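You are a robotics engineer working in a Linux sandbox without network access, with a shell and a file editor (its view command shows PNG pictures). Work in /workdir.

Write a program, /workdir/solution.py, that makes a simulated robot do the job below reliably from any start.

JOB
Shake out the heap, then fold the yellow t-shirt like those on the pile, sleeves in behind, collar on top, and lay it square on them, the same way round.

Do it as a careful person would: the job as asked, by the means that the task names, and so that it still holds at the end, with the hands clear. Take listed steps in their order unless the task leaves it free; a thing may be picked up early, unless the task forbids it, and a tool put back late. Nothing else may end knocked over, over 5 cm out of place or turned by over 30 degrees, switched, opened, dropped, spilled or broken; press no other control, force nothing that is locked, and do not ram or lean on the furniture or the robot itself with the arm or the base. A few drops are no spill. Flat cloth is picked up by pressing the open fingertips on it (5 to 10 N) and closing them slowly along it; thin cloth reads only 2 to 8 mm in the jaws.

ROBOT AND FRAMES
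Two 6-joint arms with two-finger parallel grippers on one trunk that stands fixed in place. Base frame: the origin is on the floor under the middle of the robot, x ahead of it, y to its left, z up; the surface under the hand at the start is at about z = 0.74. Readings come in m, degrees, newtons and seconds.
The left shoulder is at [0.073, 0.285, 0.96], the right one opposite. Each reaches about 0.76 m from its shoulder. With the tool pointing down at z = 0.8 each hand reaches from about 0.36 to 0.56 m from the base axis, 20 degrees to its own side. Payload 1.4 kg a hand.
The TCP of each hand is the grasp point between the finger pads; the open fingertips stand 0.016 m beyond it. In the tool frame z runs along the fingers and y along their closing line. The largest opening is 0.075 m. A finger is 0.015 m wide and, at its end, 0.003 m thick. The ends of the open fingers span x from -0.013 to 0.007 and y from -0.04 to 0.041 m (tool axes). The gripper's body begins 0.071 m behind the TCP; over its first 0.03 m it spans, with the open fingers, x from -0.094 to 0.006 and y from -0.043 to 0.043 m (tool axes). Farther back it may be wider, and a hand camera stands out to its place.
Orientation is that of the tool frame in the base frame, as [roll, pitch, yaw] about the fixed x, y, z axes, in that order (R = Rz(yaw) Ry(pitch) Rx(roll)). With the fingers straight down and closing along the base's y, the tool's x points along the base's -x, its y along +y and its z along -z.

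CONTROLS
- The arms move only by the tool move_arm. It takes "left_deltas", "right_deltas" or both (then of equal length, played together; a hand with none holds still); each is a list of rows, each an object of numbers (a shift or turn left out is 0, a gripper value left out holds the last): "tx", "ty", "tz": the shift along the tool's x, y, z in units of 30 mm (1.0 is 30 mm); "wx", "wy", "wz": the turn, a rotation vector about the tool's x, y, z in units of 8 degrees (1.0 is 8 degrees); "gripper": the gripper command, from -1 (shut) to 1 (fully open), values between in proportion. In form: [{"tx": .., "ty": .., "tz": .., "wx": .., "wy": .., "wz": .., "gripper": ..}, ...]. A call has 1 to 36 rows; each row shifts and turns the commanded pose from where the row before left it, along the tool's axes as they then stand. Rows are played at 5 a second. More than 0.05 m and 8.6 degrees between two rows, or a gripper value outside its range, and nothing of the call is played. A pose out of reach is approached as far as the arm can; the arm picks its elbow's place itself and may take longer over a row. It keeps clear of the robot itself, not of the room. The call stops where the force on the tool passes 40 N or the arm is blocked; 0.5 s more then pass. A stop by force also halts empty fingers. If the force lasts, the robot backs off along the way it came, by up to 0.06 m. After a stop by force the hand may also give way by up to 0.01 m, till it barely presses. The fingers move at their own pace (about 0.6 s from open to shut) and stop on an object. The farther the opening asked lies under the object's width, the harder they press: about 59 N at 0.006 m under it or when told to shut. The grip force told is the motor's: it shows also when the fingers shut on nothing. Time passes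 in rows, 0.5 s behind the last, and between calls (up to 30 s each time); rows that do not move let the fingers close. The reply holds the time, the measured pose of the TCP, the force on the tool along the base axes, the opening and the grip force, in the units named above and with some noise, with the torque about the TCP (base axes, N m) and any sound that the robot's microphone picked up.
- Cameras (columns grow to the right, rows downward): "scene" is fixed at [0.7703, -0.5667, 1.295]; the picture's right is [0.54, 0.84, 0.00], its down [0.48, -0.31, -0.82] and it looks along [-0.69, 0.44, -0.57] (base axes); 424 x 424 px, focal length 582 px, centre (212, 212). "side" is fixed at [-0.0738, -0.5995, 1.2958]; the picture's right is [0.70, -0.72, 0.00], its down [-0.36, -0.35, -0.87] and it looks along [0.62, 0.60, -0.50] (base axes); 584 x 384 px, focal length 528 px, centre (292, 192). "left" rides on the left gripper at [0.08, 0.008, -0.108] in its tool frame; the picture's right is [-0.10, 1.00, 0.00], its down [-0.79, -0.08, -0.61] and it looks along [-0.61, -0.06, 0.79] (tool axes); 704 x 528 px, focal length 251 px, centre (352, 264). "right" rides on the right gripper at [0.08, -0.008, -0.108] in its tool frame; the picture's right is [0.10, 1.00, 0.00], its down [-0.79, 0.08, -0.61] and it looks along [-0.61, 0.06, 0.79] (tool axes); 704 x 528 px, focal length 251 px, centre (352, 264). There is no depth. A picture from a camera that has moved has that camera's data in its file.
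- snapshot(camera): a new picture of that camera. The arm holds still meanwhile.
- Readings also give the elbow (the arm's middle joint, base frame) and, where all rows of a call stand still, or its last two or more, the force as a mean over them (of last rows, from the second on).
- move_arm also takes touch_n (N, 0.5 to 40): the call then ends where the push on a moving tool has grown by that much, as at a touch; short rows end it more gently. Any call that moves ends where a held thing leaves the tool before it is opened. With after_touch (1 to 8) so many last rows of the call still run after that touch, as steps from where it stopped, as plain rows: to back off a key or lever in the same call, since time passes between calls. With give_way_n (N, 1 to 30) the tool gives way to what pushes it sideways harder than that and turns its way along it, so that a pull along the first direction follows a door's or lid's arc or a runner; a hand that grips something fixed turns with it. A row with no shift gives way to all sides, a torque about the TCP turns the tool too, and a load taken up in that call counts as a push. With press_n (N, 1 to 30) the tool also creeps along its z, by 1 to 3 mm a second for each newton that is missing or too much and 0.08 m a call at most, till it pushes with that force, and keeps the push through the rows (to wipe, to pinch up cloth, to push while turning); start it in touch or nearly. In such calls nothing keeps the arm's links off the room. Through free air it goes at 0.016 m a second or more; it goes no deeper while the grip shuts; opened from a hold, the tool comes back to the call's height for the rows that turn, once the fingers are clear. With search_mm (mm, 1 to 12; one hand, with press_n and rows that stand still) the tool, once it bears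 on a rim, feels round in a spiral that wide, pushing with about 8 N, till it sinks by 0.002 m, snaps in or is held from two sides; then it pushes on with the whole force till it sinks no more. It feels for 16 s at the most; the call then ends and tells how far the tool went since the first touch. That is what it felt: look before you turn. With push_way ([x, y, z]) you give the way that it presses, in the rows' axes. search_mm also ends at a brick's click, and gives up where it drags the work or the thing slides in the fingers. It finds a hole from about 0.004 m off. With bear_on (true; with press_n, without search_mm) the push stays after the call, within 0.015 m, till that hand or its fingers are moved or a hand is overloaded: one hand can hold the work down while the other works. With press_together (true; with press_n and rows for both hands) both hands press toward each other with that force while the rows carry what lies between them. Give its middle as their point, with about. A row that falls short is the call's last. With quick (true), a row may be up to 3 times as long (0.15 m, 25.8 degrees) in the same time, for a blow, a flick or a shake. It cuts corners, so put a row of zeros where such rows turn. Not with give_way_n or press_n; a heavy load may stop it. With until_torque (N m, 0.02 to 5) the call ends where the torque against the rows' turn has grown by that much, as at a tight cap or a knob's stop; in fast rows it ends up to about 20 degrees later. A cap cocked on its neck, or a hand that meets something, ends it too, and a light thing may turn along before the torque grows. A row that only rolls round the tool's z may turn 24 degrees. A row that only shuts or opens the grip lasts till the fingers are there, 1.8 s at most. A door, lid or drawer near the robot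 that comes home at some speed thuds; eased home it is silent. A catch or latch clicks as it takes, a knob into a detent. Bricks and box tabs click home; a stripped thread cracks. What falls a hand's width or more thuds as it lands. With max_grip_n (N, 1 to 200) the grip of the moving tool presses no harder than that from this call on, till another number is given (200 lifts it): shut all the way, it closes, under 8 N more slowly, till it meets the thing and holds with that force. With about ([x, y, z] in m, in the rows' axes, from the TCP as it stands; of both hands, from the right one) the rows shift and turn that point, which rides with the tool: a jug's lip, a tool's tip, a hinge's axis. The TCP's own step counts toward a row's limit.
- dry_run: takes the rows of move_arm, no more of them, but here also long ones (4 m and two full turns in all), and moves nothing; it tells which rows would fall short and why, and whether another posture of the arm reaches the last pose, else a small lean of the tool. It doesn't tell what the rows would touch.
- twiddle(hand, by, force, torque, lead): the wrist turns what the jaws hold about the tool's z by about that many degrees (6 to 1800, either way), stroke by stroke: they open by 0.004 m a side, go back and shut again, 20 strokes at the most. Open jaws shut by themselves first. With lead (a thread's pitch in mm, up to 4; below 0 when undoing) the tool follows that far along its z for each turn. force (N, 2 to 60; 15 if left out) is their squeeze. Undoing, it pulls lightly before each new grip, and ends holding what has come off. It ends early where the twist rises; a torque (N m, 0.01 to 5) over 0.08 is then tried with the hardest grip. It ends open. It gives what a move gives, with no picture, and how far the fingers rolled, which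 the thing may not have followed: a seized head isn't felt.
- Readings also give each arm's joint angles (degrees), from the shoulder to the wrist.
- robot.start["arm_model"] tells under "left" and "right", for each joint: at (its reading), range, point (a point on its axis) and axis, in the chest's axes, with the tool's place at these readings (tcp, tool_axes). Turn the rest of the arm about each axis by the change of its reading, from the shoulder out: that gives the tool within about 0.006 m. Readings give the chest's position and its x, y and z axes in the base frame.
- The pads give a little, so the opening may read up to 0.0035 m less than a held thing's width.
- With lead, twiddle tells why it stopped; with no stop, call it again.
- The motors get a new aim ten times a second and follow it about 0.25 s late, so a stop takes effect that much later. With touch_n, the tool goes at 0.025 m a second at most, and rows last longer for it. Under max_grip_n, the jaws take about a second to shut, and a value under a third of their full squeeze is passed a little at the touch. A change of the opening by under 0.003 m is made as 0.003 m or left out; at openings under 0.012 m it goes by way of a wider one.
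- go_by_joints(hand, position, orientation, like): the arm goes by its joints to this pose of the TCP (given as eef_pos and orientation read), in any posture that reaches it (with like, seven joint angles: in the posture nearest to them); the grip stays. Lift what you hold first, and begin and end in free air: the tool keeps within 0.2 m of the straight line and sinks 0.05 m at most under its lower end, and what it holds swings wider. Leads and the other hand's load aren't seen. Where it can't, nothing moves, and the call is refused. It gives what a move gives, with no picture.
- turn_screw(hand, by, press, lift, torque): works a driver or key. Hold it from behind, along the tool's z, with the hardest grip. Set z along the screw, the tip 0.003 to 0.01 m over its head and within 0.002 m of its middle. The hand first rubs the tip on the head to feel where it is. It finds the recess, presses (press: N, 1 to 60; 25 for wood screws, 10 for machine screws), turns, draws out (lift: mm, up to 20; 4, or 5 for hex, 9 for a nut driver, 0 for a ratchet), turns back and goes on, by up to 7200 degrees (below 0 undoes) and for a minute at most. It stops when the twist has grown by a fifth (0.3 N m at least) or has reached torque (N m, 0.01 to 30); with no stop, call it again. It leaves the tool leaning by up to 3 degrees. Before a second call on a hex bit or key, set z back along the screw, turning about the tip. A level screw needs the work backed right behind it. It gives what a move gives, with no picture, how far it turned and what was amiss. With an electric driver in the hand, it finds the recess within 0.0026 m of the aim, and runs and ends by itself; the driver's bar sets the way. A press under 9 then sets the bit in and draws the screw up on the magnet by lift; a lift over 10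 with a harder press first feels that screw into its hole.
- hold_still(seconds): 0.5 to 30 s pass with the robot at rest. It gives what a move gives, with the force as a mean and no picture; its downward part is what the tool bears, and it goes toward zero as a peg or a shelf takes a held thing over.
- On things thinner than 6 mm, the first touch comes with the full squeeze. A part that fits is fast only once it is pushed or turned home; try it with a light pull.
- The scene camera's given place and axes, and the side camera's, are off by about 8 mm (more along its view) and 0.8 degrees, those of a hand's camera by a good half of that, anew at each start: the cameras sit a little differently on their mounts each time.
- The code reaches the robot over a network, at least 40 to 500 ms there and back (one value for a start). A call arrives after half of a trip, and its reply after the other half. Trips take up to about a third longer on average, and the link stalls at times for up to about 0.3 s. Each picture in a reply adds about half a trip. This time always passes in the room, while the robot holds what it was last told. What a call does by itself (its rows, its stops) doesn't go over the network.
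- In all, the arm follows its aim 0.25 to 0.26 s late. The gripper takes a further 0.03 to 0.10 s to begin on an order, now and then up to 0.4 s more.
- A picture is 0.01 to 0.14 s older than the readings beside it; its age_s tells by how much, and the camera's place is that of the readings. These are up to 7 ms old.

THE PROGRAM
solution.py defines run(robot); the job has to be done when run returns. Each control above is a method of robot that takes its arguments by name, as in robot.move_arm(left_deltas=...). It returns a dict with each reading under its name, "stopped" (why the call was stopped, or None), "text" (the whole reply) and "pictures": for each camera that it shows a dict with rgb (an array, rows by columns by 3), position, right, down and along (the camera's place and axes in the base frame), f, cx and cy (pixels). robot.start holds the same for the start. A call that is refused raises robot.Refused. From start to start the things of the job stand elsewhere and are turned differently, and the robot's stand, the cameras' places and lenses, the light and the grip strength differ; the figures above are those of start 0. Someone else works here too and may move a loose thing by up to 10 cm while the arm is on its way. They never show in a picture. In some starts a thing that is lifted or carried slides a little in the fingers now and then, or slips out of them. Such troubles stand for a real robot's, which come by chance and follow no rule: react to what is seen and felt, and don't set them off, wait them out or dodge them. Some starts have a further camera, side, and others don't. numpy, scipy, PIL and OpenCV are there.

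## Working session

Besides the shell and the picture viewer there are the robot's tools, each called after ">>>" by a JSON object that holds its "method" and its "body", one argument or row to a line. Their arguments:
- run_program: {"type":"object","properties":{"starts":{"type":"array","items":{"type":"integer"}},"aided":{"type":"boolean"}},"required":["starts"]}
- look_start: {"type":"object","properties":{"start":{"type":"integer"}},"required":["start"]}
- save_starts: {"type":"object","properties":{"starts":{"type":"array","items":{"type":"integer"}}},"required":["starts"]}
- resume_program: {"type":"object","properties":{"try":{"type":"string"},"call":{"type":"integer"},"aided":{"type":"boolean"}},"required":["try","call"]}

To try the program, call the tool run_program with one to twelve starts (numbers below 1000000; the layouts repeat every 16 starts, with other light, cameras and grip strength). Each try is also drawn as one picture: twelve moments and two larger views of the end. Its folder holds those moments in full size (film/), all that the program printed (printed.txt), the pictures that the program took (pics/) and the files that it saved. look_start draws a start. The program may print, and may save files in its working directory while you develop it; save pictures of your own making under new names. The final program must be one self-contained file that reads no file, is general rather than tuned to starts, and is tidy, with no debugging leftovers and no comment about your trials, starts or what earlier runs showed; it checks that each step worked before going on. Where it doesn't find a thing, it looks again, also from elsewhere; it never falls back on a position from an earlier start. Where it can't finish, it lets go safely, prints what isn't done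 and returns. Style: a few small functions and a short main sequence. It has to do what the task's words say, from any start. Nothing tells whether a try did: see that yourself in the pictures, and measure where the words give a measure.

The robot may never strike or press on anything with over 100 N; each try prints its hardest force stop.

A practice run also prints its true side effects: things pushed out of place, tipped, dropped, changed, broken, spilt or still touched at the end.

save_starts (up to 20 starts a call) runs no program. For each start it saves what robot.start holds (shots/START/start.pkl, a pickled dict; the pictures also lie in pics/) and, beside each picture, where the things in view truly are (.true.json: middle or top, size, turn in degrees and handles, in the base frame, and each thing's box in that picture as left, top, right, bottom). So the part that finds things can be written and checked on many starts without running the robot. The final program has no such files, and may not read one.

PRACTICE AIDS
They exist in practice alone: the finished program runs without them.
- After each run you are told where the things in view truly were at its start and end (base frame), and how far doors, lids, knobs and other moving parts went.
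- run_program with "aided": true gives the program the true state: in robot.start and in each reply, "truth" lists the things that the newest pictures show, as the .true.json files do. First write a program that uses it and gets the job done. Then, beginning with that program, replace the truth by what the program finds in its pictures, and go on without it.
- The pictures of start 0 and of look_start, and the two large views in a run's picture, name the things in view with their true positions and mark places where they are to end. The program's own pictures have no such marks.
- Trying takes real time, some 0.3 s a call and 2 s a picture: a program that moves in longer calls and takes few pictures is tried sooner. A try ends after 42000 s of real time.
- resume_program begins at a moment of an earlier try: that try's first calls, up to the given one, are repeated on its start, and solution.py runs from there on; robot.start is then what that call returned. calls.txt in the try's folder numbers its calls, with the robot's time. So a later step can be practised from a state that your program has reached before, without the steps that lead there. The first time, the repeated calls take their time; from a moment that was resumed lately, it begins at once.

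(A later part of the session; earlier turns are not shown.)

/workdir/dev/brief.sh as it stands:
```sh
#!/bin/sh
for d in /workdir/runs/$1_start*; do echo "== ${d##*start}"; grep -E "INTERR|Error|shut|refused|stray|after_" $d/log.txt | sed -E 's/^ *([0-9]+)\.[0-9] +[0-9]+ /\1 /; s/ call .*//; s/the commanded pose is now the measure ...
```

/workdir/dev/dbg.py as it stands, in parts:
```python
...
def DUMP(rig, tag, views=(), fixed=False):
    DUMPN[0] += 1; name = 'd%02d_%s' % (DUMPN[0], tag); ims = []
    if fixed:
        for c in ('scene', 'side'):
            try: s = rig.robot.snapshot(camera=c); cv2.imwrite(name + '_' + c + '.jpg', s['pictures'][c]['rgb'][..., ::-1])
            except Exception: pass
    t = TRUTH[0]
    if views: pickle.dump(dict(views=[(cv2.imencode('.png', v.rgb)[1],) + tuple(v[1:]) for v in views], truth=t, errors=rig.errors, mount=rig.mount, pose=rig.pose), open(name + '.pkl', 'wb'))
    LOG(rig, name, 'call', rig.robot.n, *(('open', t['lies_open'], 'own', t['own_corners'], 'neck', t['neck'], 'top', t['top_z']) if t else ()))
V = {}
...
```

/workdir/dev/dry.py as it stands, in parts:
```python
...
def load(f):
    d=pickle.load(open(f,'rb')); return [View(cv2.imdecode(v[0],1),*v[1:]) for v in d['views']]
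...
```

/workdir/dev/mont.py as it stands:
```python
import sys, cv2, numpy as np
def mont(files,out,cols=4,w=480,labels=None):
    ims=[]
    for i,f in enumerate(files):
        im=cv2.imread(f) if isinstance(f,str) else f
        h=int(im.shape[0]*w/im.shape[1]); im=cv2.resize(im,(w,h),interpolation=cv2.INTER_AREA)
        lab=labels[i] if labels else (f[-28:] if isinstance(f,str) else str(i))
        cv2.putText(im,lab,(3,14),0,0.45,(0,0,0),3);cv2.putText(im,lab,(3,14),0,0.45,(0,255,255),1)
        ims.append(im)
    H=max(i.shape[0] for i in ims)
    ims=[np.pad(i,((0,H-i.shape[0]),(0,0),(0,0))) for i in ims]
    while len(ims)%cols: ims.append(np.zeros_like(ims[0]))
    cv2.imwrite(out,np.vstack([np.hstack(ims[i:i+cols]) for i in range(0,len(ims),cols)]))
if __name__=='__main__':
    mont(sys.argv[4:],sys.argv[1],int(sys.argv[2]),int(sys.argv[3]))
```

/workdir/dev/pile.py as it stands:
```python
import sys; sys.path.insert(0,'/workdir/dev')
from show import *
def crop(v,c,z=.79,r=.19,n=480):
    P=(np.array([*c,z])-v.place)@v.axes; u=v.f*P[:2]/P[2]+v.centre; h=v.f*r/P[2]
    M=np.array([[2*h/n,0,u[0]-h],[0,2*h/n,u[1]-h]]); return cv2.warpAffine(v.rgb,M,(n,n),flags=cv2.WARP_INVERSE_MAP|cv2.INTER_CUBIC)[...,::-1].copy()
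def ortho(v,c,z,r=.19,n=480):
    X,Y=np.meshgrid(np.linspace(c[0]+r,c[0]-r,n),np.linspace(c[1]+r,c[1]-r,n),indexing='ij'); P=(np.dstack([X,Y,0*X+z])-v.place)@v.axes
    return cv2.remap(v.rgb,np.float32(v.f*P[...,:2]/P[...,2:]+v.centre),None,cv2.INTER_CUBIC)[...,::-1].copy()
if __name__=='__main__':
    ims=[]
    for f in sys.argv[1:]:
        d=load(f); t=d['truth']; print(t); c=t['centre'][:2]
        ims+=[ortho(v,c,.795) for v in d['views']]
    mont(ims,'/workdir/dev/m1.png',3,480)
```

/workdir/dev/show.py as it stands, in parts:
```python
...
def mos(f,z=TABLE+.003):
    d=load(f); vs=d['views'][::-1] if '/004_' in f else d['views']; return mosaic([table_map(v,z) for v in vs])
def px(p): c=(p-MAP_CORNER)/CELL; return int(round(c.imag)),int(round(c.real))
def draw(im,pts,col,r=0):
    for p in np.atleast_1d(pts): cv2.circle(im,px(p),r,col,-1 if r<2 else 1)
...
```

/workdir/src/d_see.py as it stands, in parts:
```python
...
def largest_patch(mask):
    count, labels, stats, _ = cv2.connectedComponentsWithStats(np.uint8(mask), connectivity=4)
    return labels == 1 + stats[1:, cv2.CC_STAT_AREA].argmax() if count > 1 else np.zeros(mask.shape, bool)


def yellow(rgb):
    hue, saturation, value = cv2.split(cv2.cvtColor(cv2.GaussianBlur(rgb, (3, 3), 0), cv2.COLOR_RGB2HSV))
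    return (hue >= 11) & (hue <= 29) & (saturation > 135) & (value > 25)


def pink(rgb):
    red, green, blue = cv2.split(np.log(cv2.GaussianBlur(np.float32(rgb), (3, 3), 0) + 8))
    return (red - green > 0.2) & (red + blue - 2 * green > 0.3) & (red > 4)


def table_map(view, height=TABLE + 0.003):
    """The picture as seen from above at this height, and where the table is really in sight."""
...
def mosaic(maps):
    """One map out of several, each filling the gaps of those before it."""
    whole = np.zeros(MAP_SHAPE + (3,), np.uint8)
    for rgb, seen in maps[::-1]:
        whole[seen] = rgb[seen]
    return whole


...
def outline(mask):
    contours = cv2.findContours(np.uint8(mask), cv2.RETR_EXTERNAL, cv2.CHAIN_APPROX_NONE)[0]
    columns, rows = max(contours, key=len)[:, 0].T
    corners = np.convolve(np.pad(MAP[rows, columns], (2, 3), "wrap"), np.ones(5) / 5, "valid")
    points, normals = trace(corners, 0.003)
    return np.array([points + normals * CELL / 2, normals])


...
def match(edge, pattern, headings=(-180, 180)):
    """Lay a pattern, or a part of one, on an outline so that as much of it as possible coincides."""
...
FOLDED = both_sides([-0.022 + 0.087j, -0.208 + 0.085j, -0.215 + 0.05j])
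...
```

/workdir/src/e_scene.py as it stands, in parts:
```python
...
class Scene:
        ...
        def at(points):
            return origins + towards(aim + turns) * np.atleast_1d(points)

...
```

>>> {"method": "run_program", "body": {
  "starts": [16,17,18,19,20,21,22,23,24,25,26,27],
  "aided": true
}}

```text
start 16: the program ran to its end; ended at 408 s after 180 calls; force stops 0; side effects: none; picture: runs/025_start16/film.png
truly, at the start (base frame, m): yellow t-shirt middle [0.434, -0.311, 0.772], its own corners (two of the hem, then the upper outer ends) [[0.43, -0.232, 0.741], [0.438, -0.304, 0.741], [0.336, -0.36, 0.741], [0.511, -0.256, 0.741]], the middle of its top edge [0.412, -0.395, 0.745], 20% lying open; folded pink t-shirt middle [0.438, 0.077, 0.771], turned -69.0 degrees; folded blue t-shirt middle [0.446, 0.086, 0.75], turned -72.0 degrees; mini blender base middle [0.639, -0.553, 0.782], turned -90.0 degrees
truly, at the end (base frame, m): yellow t-shirt middle [0.375, -0.312, 0.748], its own corners (two of the hem, then the upper outer ends) [[0.201, -0.111, 0.731], [0.439, -0.225, 0.75], [0.455, -0.545, 0.756], [0.437, -0.14, 0.741]], the middle of its top edge [0.508, -0.379, 0.742], 55% lying open; folded pink t-shirt middle [0.438, 0.077, 0.771], turned -69.0 degrees; folded blue t-shirt middle [0.446, 0.086, 0.75], turned -72.0 degrees
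False

start 17: the program ran to its end; ended at 451 s after 167 calls; force stops 0; side effects: none; picture: runs/025_start17/film.png
truly, at the start (base frame, m): yellow t-shirt middle [0.334, -0.211, 0.772], its own corners (two of the hem, then the upper outer ends) [[0.33, -0.132, 0.741], [0.338, -0.204, 0.741], [0.236, -0.26, 0.741], [0.411, -0.156, 0.741]], the middle of its top edge [0.312, -0.295, 0.745], 20% lying open; folded pink t-shirt middle [0.327, 0.176, 0.771], turned -118.0 degrees; folded blue t-shirt middle [0.336, 0.18, 0.75], turned -121.0 degrees; mini blender base middle [0.539, -0.453, 0.782], turned -90.0 degrees; hair towel middle [0.502, -0.661, 0.761], its own corners [[0.578, -0.585, 0.743], [0.51, -0.642, 0.743], [0.363, -0.607, 0.778], [0.466, -0.784, 0.746]], 28% lying open
truly, at the end (base frame, m): yellow t-shirt middle [0.341, -0.183, 0.748], its own corners (two of the hem, then the upper outer ends) [[0.243, -0.01, 0.752], [0.197, -0.294, 0.75], [0.363, -0.343, 0.741], [0.5, 0.0, 0.747]], the middle of its top edge [0.518, -0.222, 0.742], 70% lying open; folded pink t-shirt middle [0.327, 0.176, 0.771], turned -118.0 degrees; folded blue t-shirt middle [0.336, 0.18, 0.75], turned -121.0 degrees; mini blender base middle [0.539, -0.453, 0.782], turned -90.0 degrees
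False

start 18: the program ran to its end; ended at 434 s after 202 calls; force stops 0; side effects: none; picture: runs/025_start18/film.png
truly, at the start (base frame, m): yellow t-shirt middle [0.362, -0.358, 0.774], its own corners (two of the hem, then the upper outer ends) [[0.318, -0.351, 0.741], [0.368, -0.331, 0.742], [0.478, -0.349, 0.741], [0.322, -0.416, 0.741]], the middle of its top edge [0.392, -0.359, 0.796], 18% lying open; folded pink t-shirt middle [0.338, 0.029, 0.771], turned -109.0 degrees; folded blue t-shirt middle [0.347, 0.031, 0.75], turned -112.0 degrees; mini blender base middle [0.589, -0.603, 0.782], turned -90.0 degrees
truly, at the end (base frame, m): yellow t-shirt middle [0.394, -0.34, 0.751], its own corners (two of the hem, then the upper outer ends) [[0.446, -0.112, 0.742], [0.573, -0.379, 0.75], [0.513, -0.466, 0.751], [0.26, -0.182, 0.741]], the middle of its top edge [0.413, -0.377, 0.758], 54% lying open; folded pink t-shirt middle [0.338, 0.029, 0.771], turned -109.0 degrees; folded blue t-shirt middle [0.347, 0.031, 0.75], turned -112.0 degrees
False

start 19: the program ran to its end; ended at 427 s after 194 calls; force stops 0; side effects: none; picture: runs/025_start19/film.png
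truly, at the start (base frame, m): yellow t-shirt middle [0.384, -0.311, 0.772], its own corners (two of the hem, then the upper outer ends) [[0.38, -0.232, 0.741], [0.388, -0.304, 0.741], [0.286, -0.36, 0.741], [0.461, -0.256, 0.741]], the middle of its top edge [0.362, -0.395, 0.745], 20% lying open; folded pink t-shirt middle [0.329, 0.084, 0.771], turned -102.0 degrees; folded blue t-shirt middle [0.339, 0.083, 0.75], turned -104.0 degrees
truly, at the end (base frame, m): yellow t-shirt middle [0.35, -0.258, 0.751], its own corners (two of the hem, then the upper outer ends) [[0.351, -0.045, 0.742], [0.295, -0.058, 0.745], [0.383, -0.293, 0.775], [0.398, -0.305, 0.741]], the middle of its top edge [0.329, -0.417, 0.743], 65% lying open; folded pink t-shirt middle [0.329, 0.084, 0.771], turned -102.0 degrees; folded blue t-shirt middle [0.339, 0.083, 0.75], turned -104.0 degrees
False

start 20: the program ran to its end; ended at 416 s after 171 calls; force stops 0; side effects: none; picture: runs/025_start20/film.png
truly, at the start (base frame, m): yellow t-shirt middle [0.362, -0.358, 0.774], its own corners (two of the hem, then the upper outer ends) [[0.318, -0.351, 0.741], [0.368, -0.331, 0.742], [0.478, -0.348, 0.741], [0.322, -0.416, 0.741]], the middle of its top edge [0.392, -0.358, 0.796], 18% lying open; folded pink t-shirt middle [0.341, 0.037, 0.771], turned -106.0 degrees; folded blue t-shirt middle [0.351, 0.037, 0.75], turned -109.0 degrees
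truly, at the end (base frame, m): yellow t-shirt middle [0.329, 0.029, 0.796], its own corners (two of the hem, then the upper outer ends) [[0.364, 0.032, 0.783], [0.368, 0.008, 0.791], [0.373, -0.003, 0.783], [0.393, 0.031, 0.786]], the middle of its top edge [0.454, -0.023, 0.796], 33% lying open; folded pink t-shirt middle [0.341, 0.037, 0.771], turned -106.0 degrees; folded blue t-shirt middle [0.351, 0.037, 0.75], turned -109.0 degrees
True

start 21: the program ran to its end; ended at 376 s after 169 calls; force stops 0; side effects: none; picture: runs/025_start21/film.png
truly, at the start (base frame, m): yellow t-shirt middle [0.312, -0.308, 0.774], its own corners (two of the hem, then the upper outer ends) [[0.268, -0.301, 0.741], [0.318, -0.281, 0.742], [0.428, -0.299, 0.741], [0.272, -0.366, 0.741]], the middle of its top edge [0.342, -0.309, 0.796], 18% lying open; folded pink t-shirt middle [0.381, 0.074, 0.771], turned -94.0 degrees; folded blue t-shirt middle [0.391, 0.073, 0.75], turned -96.0 degrees; mini blender base middle [0.539, -0.553, 0.782], turned -90.0 degrees
truly, at the end (base frame, m): yellow t-shirt middle [0.364, 0.069, 0.796], its own corners (two of the hem, then the upper outer ends) [[0.446, 0.076, 0.802], [0.453, 0.003, 0.784], [0.393, 0.06, 0.79], [0.412, 0.11, 0.798]], the middle of its top edge [0.481, 0.046, 0.802], 30% lying open; folded pink t-shirt middle [0.381, 0.074, 0.771], turned -94.0 degrees; folded blue t-shirt middle [0.391, 0.073, 0.75], turned -96.0 degrees
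True

start 22: the program ran to its end; ended at 399 s after 189 calls; force stops 0; side effects: none; picture: runs/025_start22/film.png
truly, at the start (base frame, m): yellow t-shirt middle [0.366, -0.305, 0.772], its own corners (two of the hem, then the upper outer ends) [[0.37, -0.384, 0.741], [0.362, -0.312, 0.741], [0.464, -0.255, 0.741], [0.289, -0.36, 0.741]], the middle of its top edge [0.388, -0.221, 0.745], 21% lying open; folded pink t-shirt middle [0.34, 0.098, 0.771], turned -97.0 degrees; folded blue t-shirt middle [0.35, 0.094, 0.75], turned -100.0 degrees
truly, at the end (base frame, m): yellow t-shirt middle [0.311, -0.255, 0.748], its own corners (two of the hem, then the upper outer ends) [[0.44, -0.268, 0.752], [0.358, -0.515, 0.742], [0.485, -0.326, 0.742], [0.235, -0.02, 0.748]], the middle of its top edge [0.326, -0.118, 0.742], 50% lying open; folded pink t-shirt middle [0.34, 0.098, 0.771], turned -97.0 degrees; folded blue t-shirt middle [0.35, 0.094, 0.75], turned -100.0 degrees
False

start 23: the program ran to its end; ended at 379 s after 171 calls; force stops 0; side effects: none; picture: runs/025_start23/film.png
truly, at the start (base frame, m): yellow t-shirt middle [0.334, -0.311, 0.772], its own corners (two of the hem, then the upper outer ends) [[0.33, -0.232, 0.741], [0.338, -0.304, 0.741], [0.236, -0.36, 0.741], [0.411, -0.256, 0.741]], the middle of its top edge [0.312, -0.395, 0.745], 20% lying open; folded pink t-shirt middle [0.296, 0.096, 0.771], turned -79.0 degrees; folded blue t-shirt middle [0.306, 0.108, 0.75], turned -81.0 degrees; mini blender base middle [0.539, -0.553, 0.782], turned -90.0 degrees; leaflet middle [0.724, -0.518, 0.873], turned -90.0 degrees
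truly, at the end (base frame, m): yellow t-shirt middle [0.355, -0.224, 0.773], its own corners (two of the hem, then the upper outer ends) [[0.384, -0.291, 0.742], [0.41, -0.314, 0.76], [0.281, -0.203, 0.741], [0.345, -0.155, 0.741]], the middle of its top edge [0.319, -0.156, 0.789], 18% lying open; folded pink t-shirt middle [0.296, 0.096, 0.771], turned -79.0 degrees; folded blue t-shirt middle [0.306, 0.108, 0.75], turned -81.0 degrees
False

start 24: the program ran to its end; ended at 356 s after 155 calls; force stops 0; side effects: none; picture: runs/025_start24/film.png
truly, at the start (base frame, m): yellow t-shirt middle [0.338, -0.308, 0.774], its own corners (two of the hem, then the upper outer ends) [[0.382, -0.315, 0.741], [0.332, -0.335, 0.742], [0.223, -0.317, 0.741], [0.378, -0.25, 0.741]], the middle of its top edge [0.309, -0.307, 0.796], 18% lying open; folded pink t-shirt middle [0.312, 0.086, 0.771], turned -96.0 degrees; folded blue t-shirt middle [0.322, 0.083, 0.75], turned -99.0 degrees; mini blender base middle [0.539, -0.553, 0.782], turned -90.0 degrees
truly, at the end (base frame, m): yellow t-shirt middle [0.357, -0.283, 0.748], its own corners (two of the hem, then the upper outer ends) [[0.427, -0.531, 0.742], [0.463, -0.255, 0.749], [0.211, -0.068, 0.741], [0.523, -0.346, 0.741]], the middle of its top edge [0.381, -0.139, 0.742], 50% lying open; folded pink t-shirt middle [0.312, 0.086, 0.771], turned -96.0 degrees; folded blue t-shirt middle [0.322, 0.083, 0.75], turned -99.0 degrees
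False

start 25: the program ran to its end; ended at 495 s after 214 calls; force stops 0; side effects: none; picture: runs/025_start25/film.png
truly, at the start (base frame, m): yellow t-shirt middle [0.334, -0.211, 0.772], its own corners (two of the hem, then the upper outer ends) [[0.33, -0.132, 0.741], [0.338, -0.204, 0.741], [0.236, -0.26, 0.741], [0.411, -0.156, 0.741]], the middle of its top edge [0.312, -0.295, 0.745], 20% lying open; folded pink t-shirt middle [0.382, 0.174, 0.771], turned -65.0 degrees; folded blue t-shirt middle [0.389, 0.181, 0.75], turned -68.0 degrees; mini blender base middle [0.539, -0.453, 0.782], turned -90.0 degrees
truly, at the end (base frame, m): yellow t-shirt middle [0.383, 0.164, 0.793], its own corners (two of the hem, then the upper outer ends) [[0.423, 0.237, 0.783], [0.468, 0.138, 0.783], [0.449, 0.132, 0.797], [0.414, 0.248, 0.788]], the middle of its top edge [0.51, 0.214, 0.798], 37% lying open; folded pink t-shirt middle [0.382, 0.174, 0.771], turned -65.0 degrees; folded blue t-shirt middle [0.389, 0.181, 0.75], turned -68.0 degrees; mini blender base middle [0.539, -0.453, 0.782], turned -90.0 degrees
False

start 26: the program ran to its end; ended at 277 s after 131 calls; force stops 0; side effects: none; picture: runs/025_start26/film.png
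truly, at the start (base frame, m): yellow t-shirt middle [0.388, -0.257, 0.774], its own corners (two of the hem, then the upper outer ends) [[0.432, -0.265, 0.741], [0.382, -0.285, 0.742], [0.273, -0.267, 0.741], [0.428, -0.2, 0.741]], the middle of its top edge [0.359, -0.257, 0.796], 18% lying open; folded pink t-shirt middle [0.364, 0.12, 0.771], turned -58.0 degrees; folded blue t-shirt middle [0.37, 0.125, 0.75], turned -60.0 degrees
truly, at the end (base frame, m): yellow t-shirt middle [0.35, 0.098, 0.801], its own corners (two of the hem, then the upper outer ends) [[0.373, 0.144, 0.787], [0.407, 0.111, 0.785], [0.405, 0.085, 0.793], [0.401, 0.129, 0.787]], the middle of its top edge [0.474, 0.152, 0.783], 29% lying open; folded pink t-shirt middle [0.364, 0.12, 0.771], turned -58.0 degrees; folded blue t-shirt middle [0.37, 0.125, 0.75], turned -60.0 degrees
True

start 27: the program ran to its end; ended at 357 s after 152 calls; force stops 0; side effects: none; picture: runs/025_start27/film.png
truly, at the start (base frame, m): yellow t-shirt middle [0.366, -0.305, 0.772], its own corners (two of the hem, then the upper outer ends) [[0.37, -0.384, 0.741], [0.362, -0.312, 0.741], [0.464, -0.255, 0.741], [0.289, -0.36, 0.741]], the middle of its top edge [0.388, -0.221, 0.745], 21% lying open; folded pink t-shirt middle [0.357, 0.084, 0.771], turned -99.0 degrees; folded blue t-shirt middle [0.367, 0.081, 0.75], turned -102.0 degrees
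truly, at the end (base frame, m): yellow t-shirt middle [0.335, -0.193, 0.772], its own corners (two of the hem, then the upper outer ends) [[0.307, -0.157, 0.741], [0.305, -0.229, 0.745], [0.326, -0.277, 0.741], [0.354, -0.146, 0.741]], the middle of its top edge [0.357, -0.207, 0.79], 17% lying open; folded pink t-shirt middle [0.357, 0.084, 0.771], turned -99.0 degrees; folded blue t-shirt middle [0.367, 0.081, 0.75], turned -102.0 degrees
False
```

```bash
cd /workdir; sed -i 's/INTERR|Interrupted:|shut|strained|after_/INTERR|Error|shut|refused|stray|after_/' dev/brief.sh; sh dev/brief.sh 025
```

```text
== 16
33 >None | 44 R3.8 | 59 L4.1 | 76 R5. | 114 >shake | 123 L3.4 R2.3 | 158 >sleeves | 170 L4. R4.1 | 208 >flat | 224 L4.3 R3.2 | 255 >sides | 255 strip stray 0.023 (-0.018+2.j) | 265 L5. R4.1 | 292 >pile | 292 pile stray 0.040 | 300 L2.5 | 327 >off | 339 R1.8 | 354 L3.8 | 372 R4.7 | 407 >shake | 
== 17
45 >None | 59 R2.9 | 77 L1.3 | 85 !! EMPTY | 102 >shake! | 116 R3.3 | 134 L3.3 | 154 R4. | 195 >shake | 195 !! out of reach | 216 >sleeves! | 216 !! out of reach | 236 >sleeves! | 236 !! out of reach | 257 >sleeves! | 270 R3.5 | 287 L3.5 | 307 R4.4 | 346 >shake | 361 L4.4 R2.9 | 398 >sleeves | 409 L4.4 R4.2 | 450 >flat | 
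== 18
28 >None | 40 R6. | 54 L2.3 | 71 R4.1 | 107 >shake | 115 L3.5 R4.1 | 148 >sleeves | 159 L3.9 R3.9 | 194 >flat | 206 L3.9 R4.6 | 239 >sides | 239 strip stray 0.019 (-5.+6.j) | 251 L4.6 R5.1 | 279 >pile | 279 pile stray 0.046 | 288 L4.1 | 314 >off | 326 R1.6 | 340 L3.9 | 356 R4.1 | 390 >shake | 399 L3.5 R5.1 | 434 >sleeves | 
== 19
31 >None | 42 R4.8 | 57 L3.4 | 74 R4.2 | 109 >shake | 117 L2.4 R3.9 | 152 >sleeves | 163 L2. R2.7 | 199 >flat | 209 L2.9 R3.8 | 240 >sides | 240 strip stray 0.033 None | 252 R3.6 | 266 L2.7 | 283 R0.7 | 283 !! EMPTY | 306 >shake! | 317 R4.2 | 332 L3.8 | 349 R2.5 | 383 >shake | 392 L3.6 R3.6 | 427 >flat | 
== 20
39 >None | 53 R6. | 73 L4. | 92 R3. | 131 >shake | 144 R3.9 | 161 L3.7 | 180 R5.3 | 219 >shake | 229 L3.2 R4.4 | 266 >sleeves | 278 L3.9 R3. | 318 >flat | 330 L1.8 R4. | 369 >sides | 369 strip stray 0.030 (-0.023+3.j) | 383 L3.7 R3.9 | 415 >pile | 415 pile stray 0.021 | 
== 21
35 >None | 47 R4.6 | 62 L3. | 79 R4.2 | 116 >shake | 128 R4.2 | 143 L4.2 | 160 R2.3 | 197 >shake | 207 L4.6 R4.2 | 241 >sleeves | 252 L4.6 R2.3 | 292 >flat | 302 L2.7 R3.8 | 338 >sides | 338 strip stray 0.027 (0.019+0.024j) | 348 L4.2 R4.6 | 375 >pile | 375 pile stray 0.027 | 
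== 22
29 >None | 41 R2.4 | 56 L4.6 | 72 R3.2 | 105 >shake | 116 L3.8 R3.5 | 150 >flat | 161 L3.2 R3.8 | 193 >sides | 193 strip stray 0.021 (-0.011+6.j) | 205 L4.6 R5.9 | 233 >pile | 233 pile stray 0.036 | 242 L3.2 | 268 >off | 280 R3.2 | 294 L2.4 | 311 R3. | 346 >shake | 346 !! out of reach | 364 >sleeves! | 364 !! out of reach | 381 >sleeves! | 381 !! out of reach | 399 >sleeves! | 
== 23
30 >None | 42 R3.7 | 57 L3.9 | 73 R1.9 | 108 >shake | 119 R2.6 | 134 L4.3 | 150 R2.7 | 182 >shake | 200 R2. | 220 L1.9 | 237 R2.7 | 271 >shake | 282 R3.2 | 289 !! right hand row 7 (row 7: the arm can't take that pose from this posture; short by 5. m and 0.0 degrees) | 313 >shake! | 325 R4.8 | 340 L4.8 | 356 R0.7 | 356 !! EMPTY | 378 >shake! | 
== 24
36 >None | 48 R2.7 | 64 L3.2 | 81 R4.4 | 118 >shake | 135 R3.9 | 150 L3.6 | 168 R0.0 | 168 !! EMPTY | 192 >shake! | 204 R4.3 | 219 L3.7 | 237 R4.3 | 275 >shake | 286 R3.6 | 301 L3.6 | 318 R3.2 | 355 >shake | 
== 25
30 >None | 42 R3.6 | 57 L2.5 | 73 R3.9 | 107 >shake | 118 R4.8 | 133 L2.8 | 150 R3.9 | 184 >shake | 195 R5. | 211 L2.5 | 228 R3.1 | 261 >shake | 276 R3.4 | 291 L2. | 308 R3.9 | 341 >shake | 357 L1.7 R3.4 | 396 >flat | 411 L1.7 R3.1 | 447 >sides | 447 strip stray 0.023 (5.+1.j) | 467 L3.9 R3.1 | 494 >pile | 494 pile stray 0.036 | 
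== 26
29 >None | 41 R4.4 | 60 L3. | 76 R3.7 | 111 >shake | 119 L3. R4.4 | 152 >sleeves | 162 L4.1 R3.7 | 197 >flat | 207 L3.3 R3.7 | 240 >sides | 240 strip stray 0.027 (9.+5.j) | 250 L3.7 R3.7 | 277 >pile | 277 pile stray 0.025 | 
== 27
37 >None | 50 R3. | 66 L3.4 | 83 R3.8 | 121 >shake | 131 L2.7 R2.3 | 170 >sleeves | 187 L3.4 R3. | 224 >flat | 236 L3.8 R3.4 | 274 >sides | 274 strip stray 0.034 (-0.011-9.j) | 286 L3.4 R6.1 | 318 >pile | 318 pile stray 0.037 | 327 L4.2 | 356 >off | 
```

```bash
cd /workdir; cat > dev/abc.py <<'E'
"""flat / strip / pile pictures of runs"""
import sys; sys.path.insert(0,'/workdir/dev')
from pile import *
ims=[];labs=[]
for d in sum((sorted(glob.glob('/workdir/runs/%s*'%d)) for d in sys.argv[1:]),[]):
    fs=sorted(glob.glob(d+'/d*after*.pkl')); pile=None
    for i,f in enumerate(fs):
        if 'after_sides.' not in f: continue
        D=load(f); pile=match(outline(largest_patch(pink(mosaic([table_map(v,.775) for v in D['views'][::-1]])))),FOLDED)
        for g in (fs[i-1:i+2]+[None])[:3]:
            if g is None: ims.append(ims[-1]*0); labs.append(''); continue
            D=load(g); c=D['truth']['centre'][:2]; labs.append(g.split('start')[-1][:-4].replace('after_',''))
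            if 'pile' in g:
                m=pile.at(-.107); im=ortho(D['views'][2],(m.real,m.imag),.8,.17); P=lambda p:(int(240-(p-m).imag/.34*480),int(240-(p-m).real/.34*480))
                for p in pile.at(FOLDED[0]): cv2.circle(im,P(p),1,(255,0,0),-1)
                for p in D['truth']['corners']: cv2.circle(im,P(complex(*p[:2])),4,(0,0,255),-1)
                ims.append(im)
            else:
                im=mos(g)[...,::-1].copy()
                for p,k in zip(D['truth']['own_corners'],[(255,0,0),(255,200,0),(0,0,255),(255,0,255)]): draw(im,complex(*p[:2]),k,2)
                u,v=px(complex(*c)); ims.append(im[max(v-130,0):v+130,u-130:u+130][::-1,::-1].copy())
mont(ims,'/workdir/dev/m1.png',6,330,labs)
E
python3 dev/abc.py 025
```

```text
(no output)
```

View /workdir/dev/m1.png

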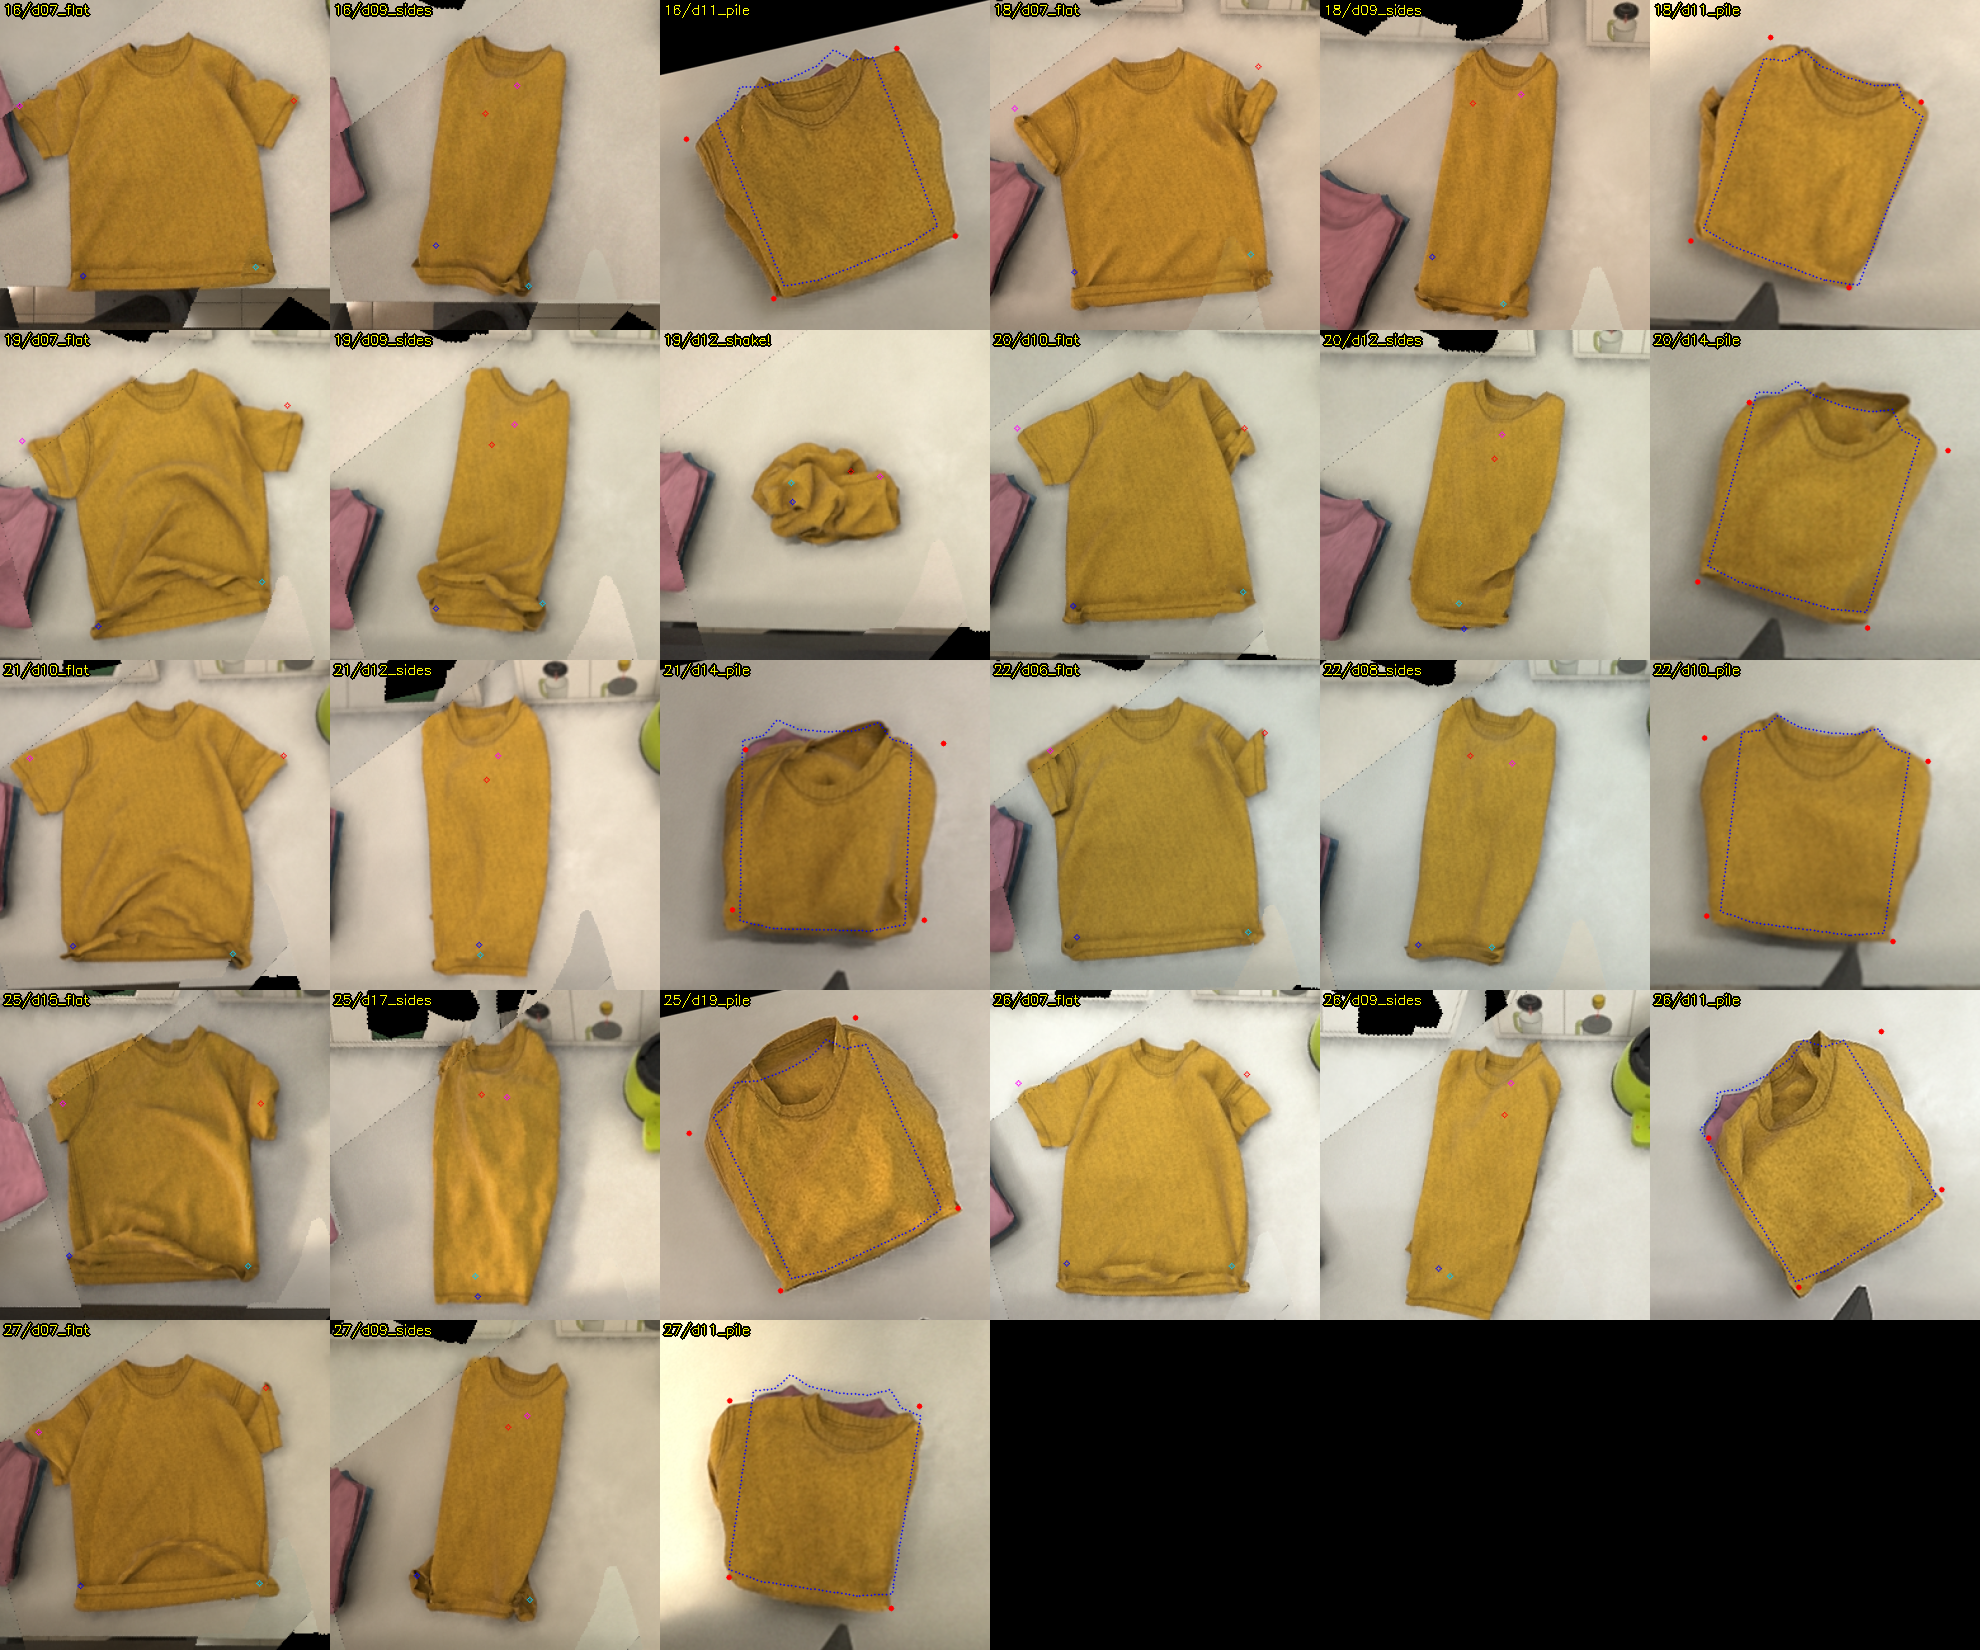

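```bash
cd /workdir && ls runs/025*/d*halfhang* | tr '\n' ' '; cat > dev/zoom.py <<'E'
"""zoom.py cols width files: crop fixed-camera pictures round the yellow"""
import sys; sys.path.insert(0,'/workdir/dev')
from show import *
ims=[]
for f in sys.argv[3:]:
    im=cv2.imread(f); m=largest_patch(yellow(im[...,::-1].copy())); y,x=np.nonzero(m); c=((x.min()+x.max())/2,(y.min()+y.max())/2); h=max(np.ptp(x),np.ptp(y))*.5+35; n=500
    ims.append(cv2.warpAffine(im,np.array([[2*h/n,0,c[0]-h],[0,2*h/n,c[1]-h]]),(n,n),flags=cv2.WARP_INVERSE_MAP|cv2.INTER_CUBIC))
mont(ims,'/workdir/dev/m1.png',int(sys.argv[1]),int(sys.argv[2]),[f.split('start')[-1][:-4] for f in sys.argv[3:]])
E
python3 dev/zoom.py 5 380 runs/025*/d*halfhang*
```

```text
runs/025_start16/d10_halfhang_scene.jpg runs/025_start16/d10_halfhang_side.jpg runs/025_start18/d10_halfhang_scene.jpg runs/025_start18/d10_halfhang_side.jpg runs/025_start20/d13_halfhang_scene.jpg runs/025_start20/d13_halfhang_side.jpg runs/025_start21/d13_halfhang_scene.jpg runs/025_start21/d13_halfhang_side.jpg runs/025_start22/d09_halfhang_scene.jpg runs/025_start22/d09_halfhang_side.jpg runs/025_start25/d18_halfhang_scene.jpg runs/025_start25/d18_halfhang_side.jpg runs/025_start26/d10_halfhang_scene.jpg runs/025_start26/d10_halfhang_side.jpg runs/025_start27/d10_halfhang_scene.jpg runs/025_start27/d10_halfhang_side.jpg Traceback (most recent call last):
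  File "/workdir/dev/zoom.py", line 6, in <module>
    im=cv2.imread(f); m=largest_patch(yellow(im[...,::-1].copy())); y,x=np.nonzero(m); c=((x.min()+x.max())/2,(y.min()+y.max())/2); h=max(np.ptp(x),np.ptp(y))*.5+35; n=500
                                                                                           ~~~~~^^
    return umr_minimum(a, axis, None, out, keepdims, initial, where)
ValueError: zero-size array to reduction operation minimum which has no identity
```

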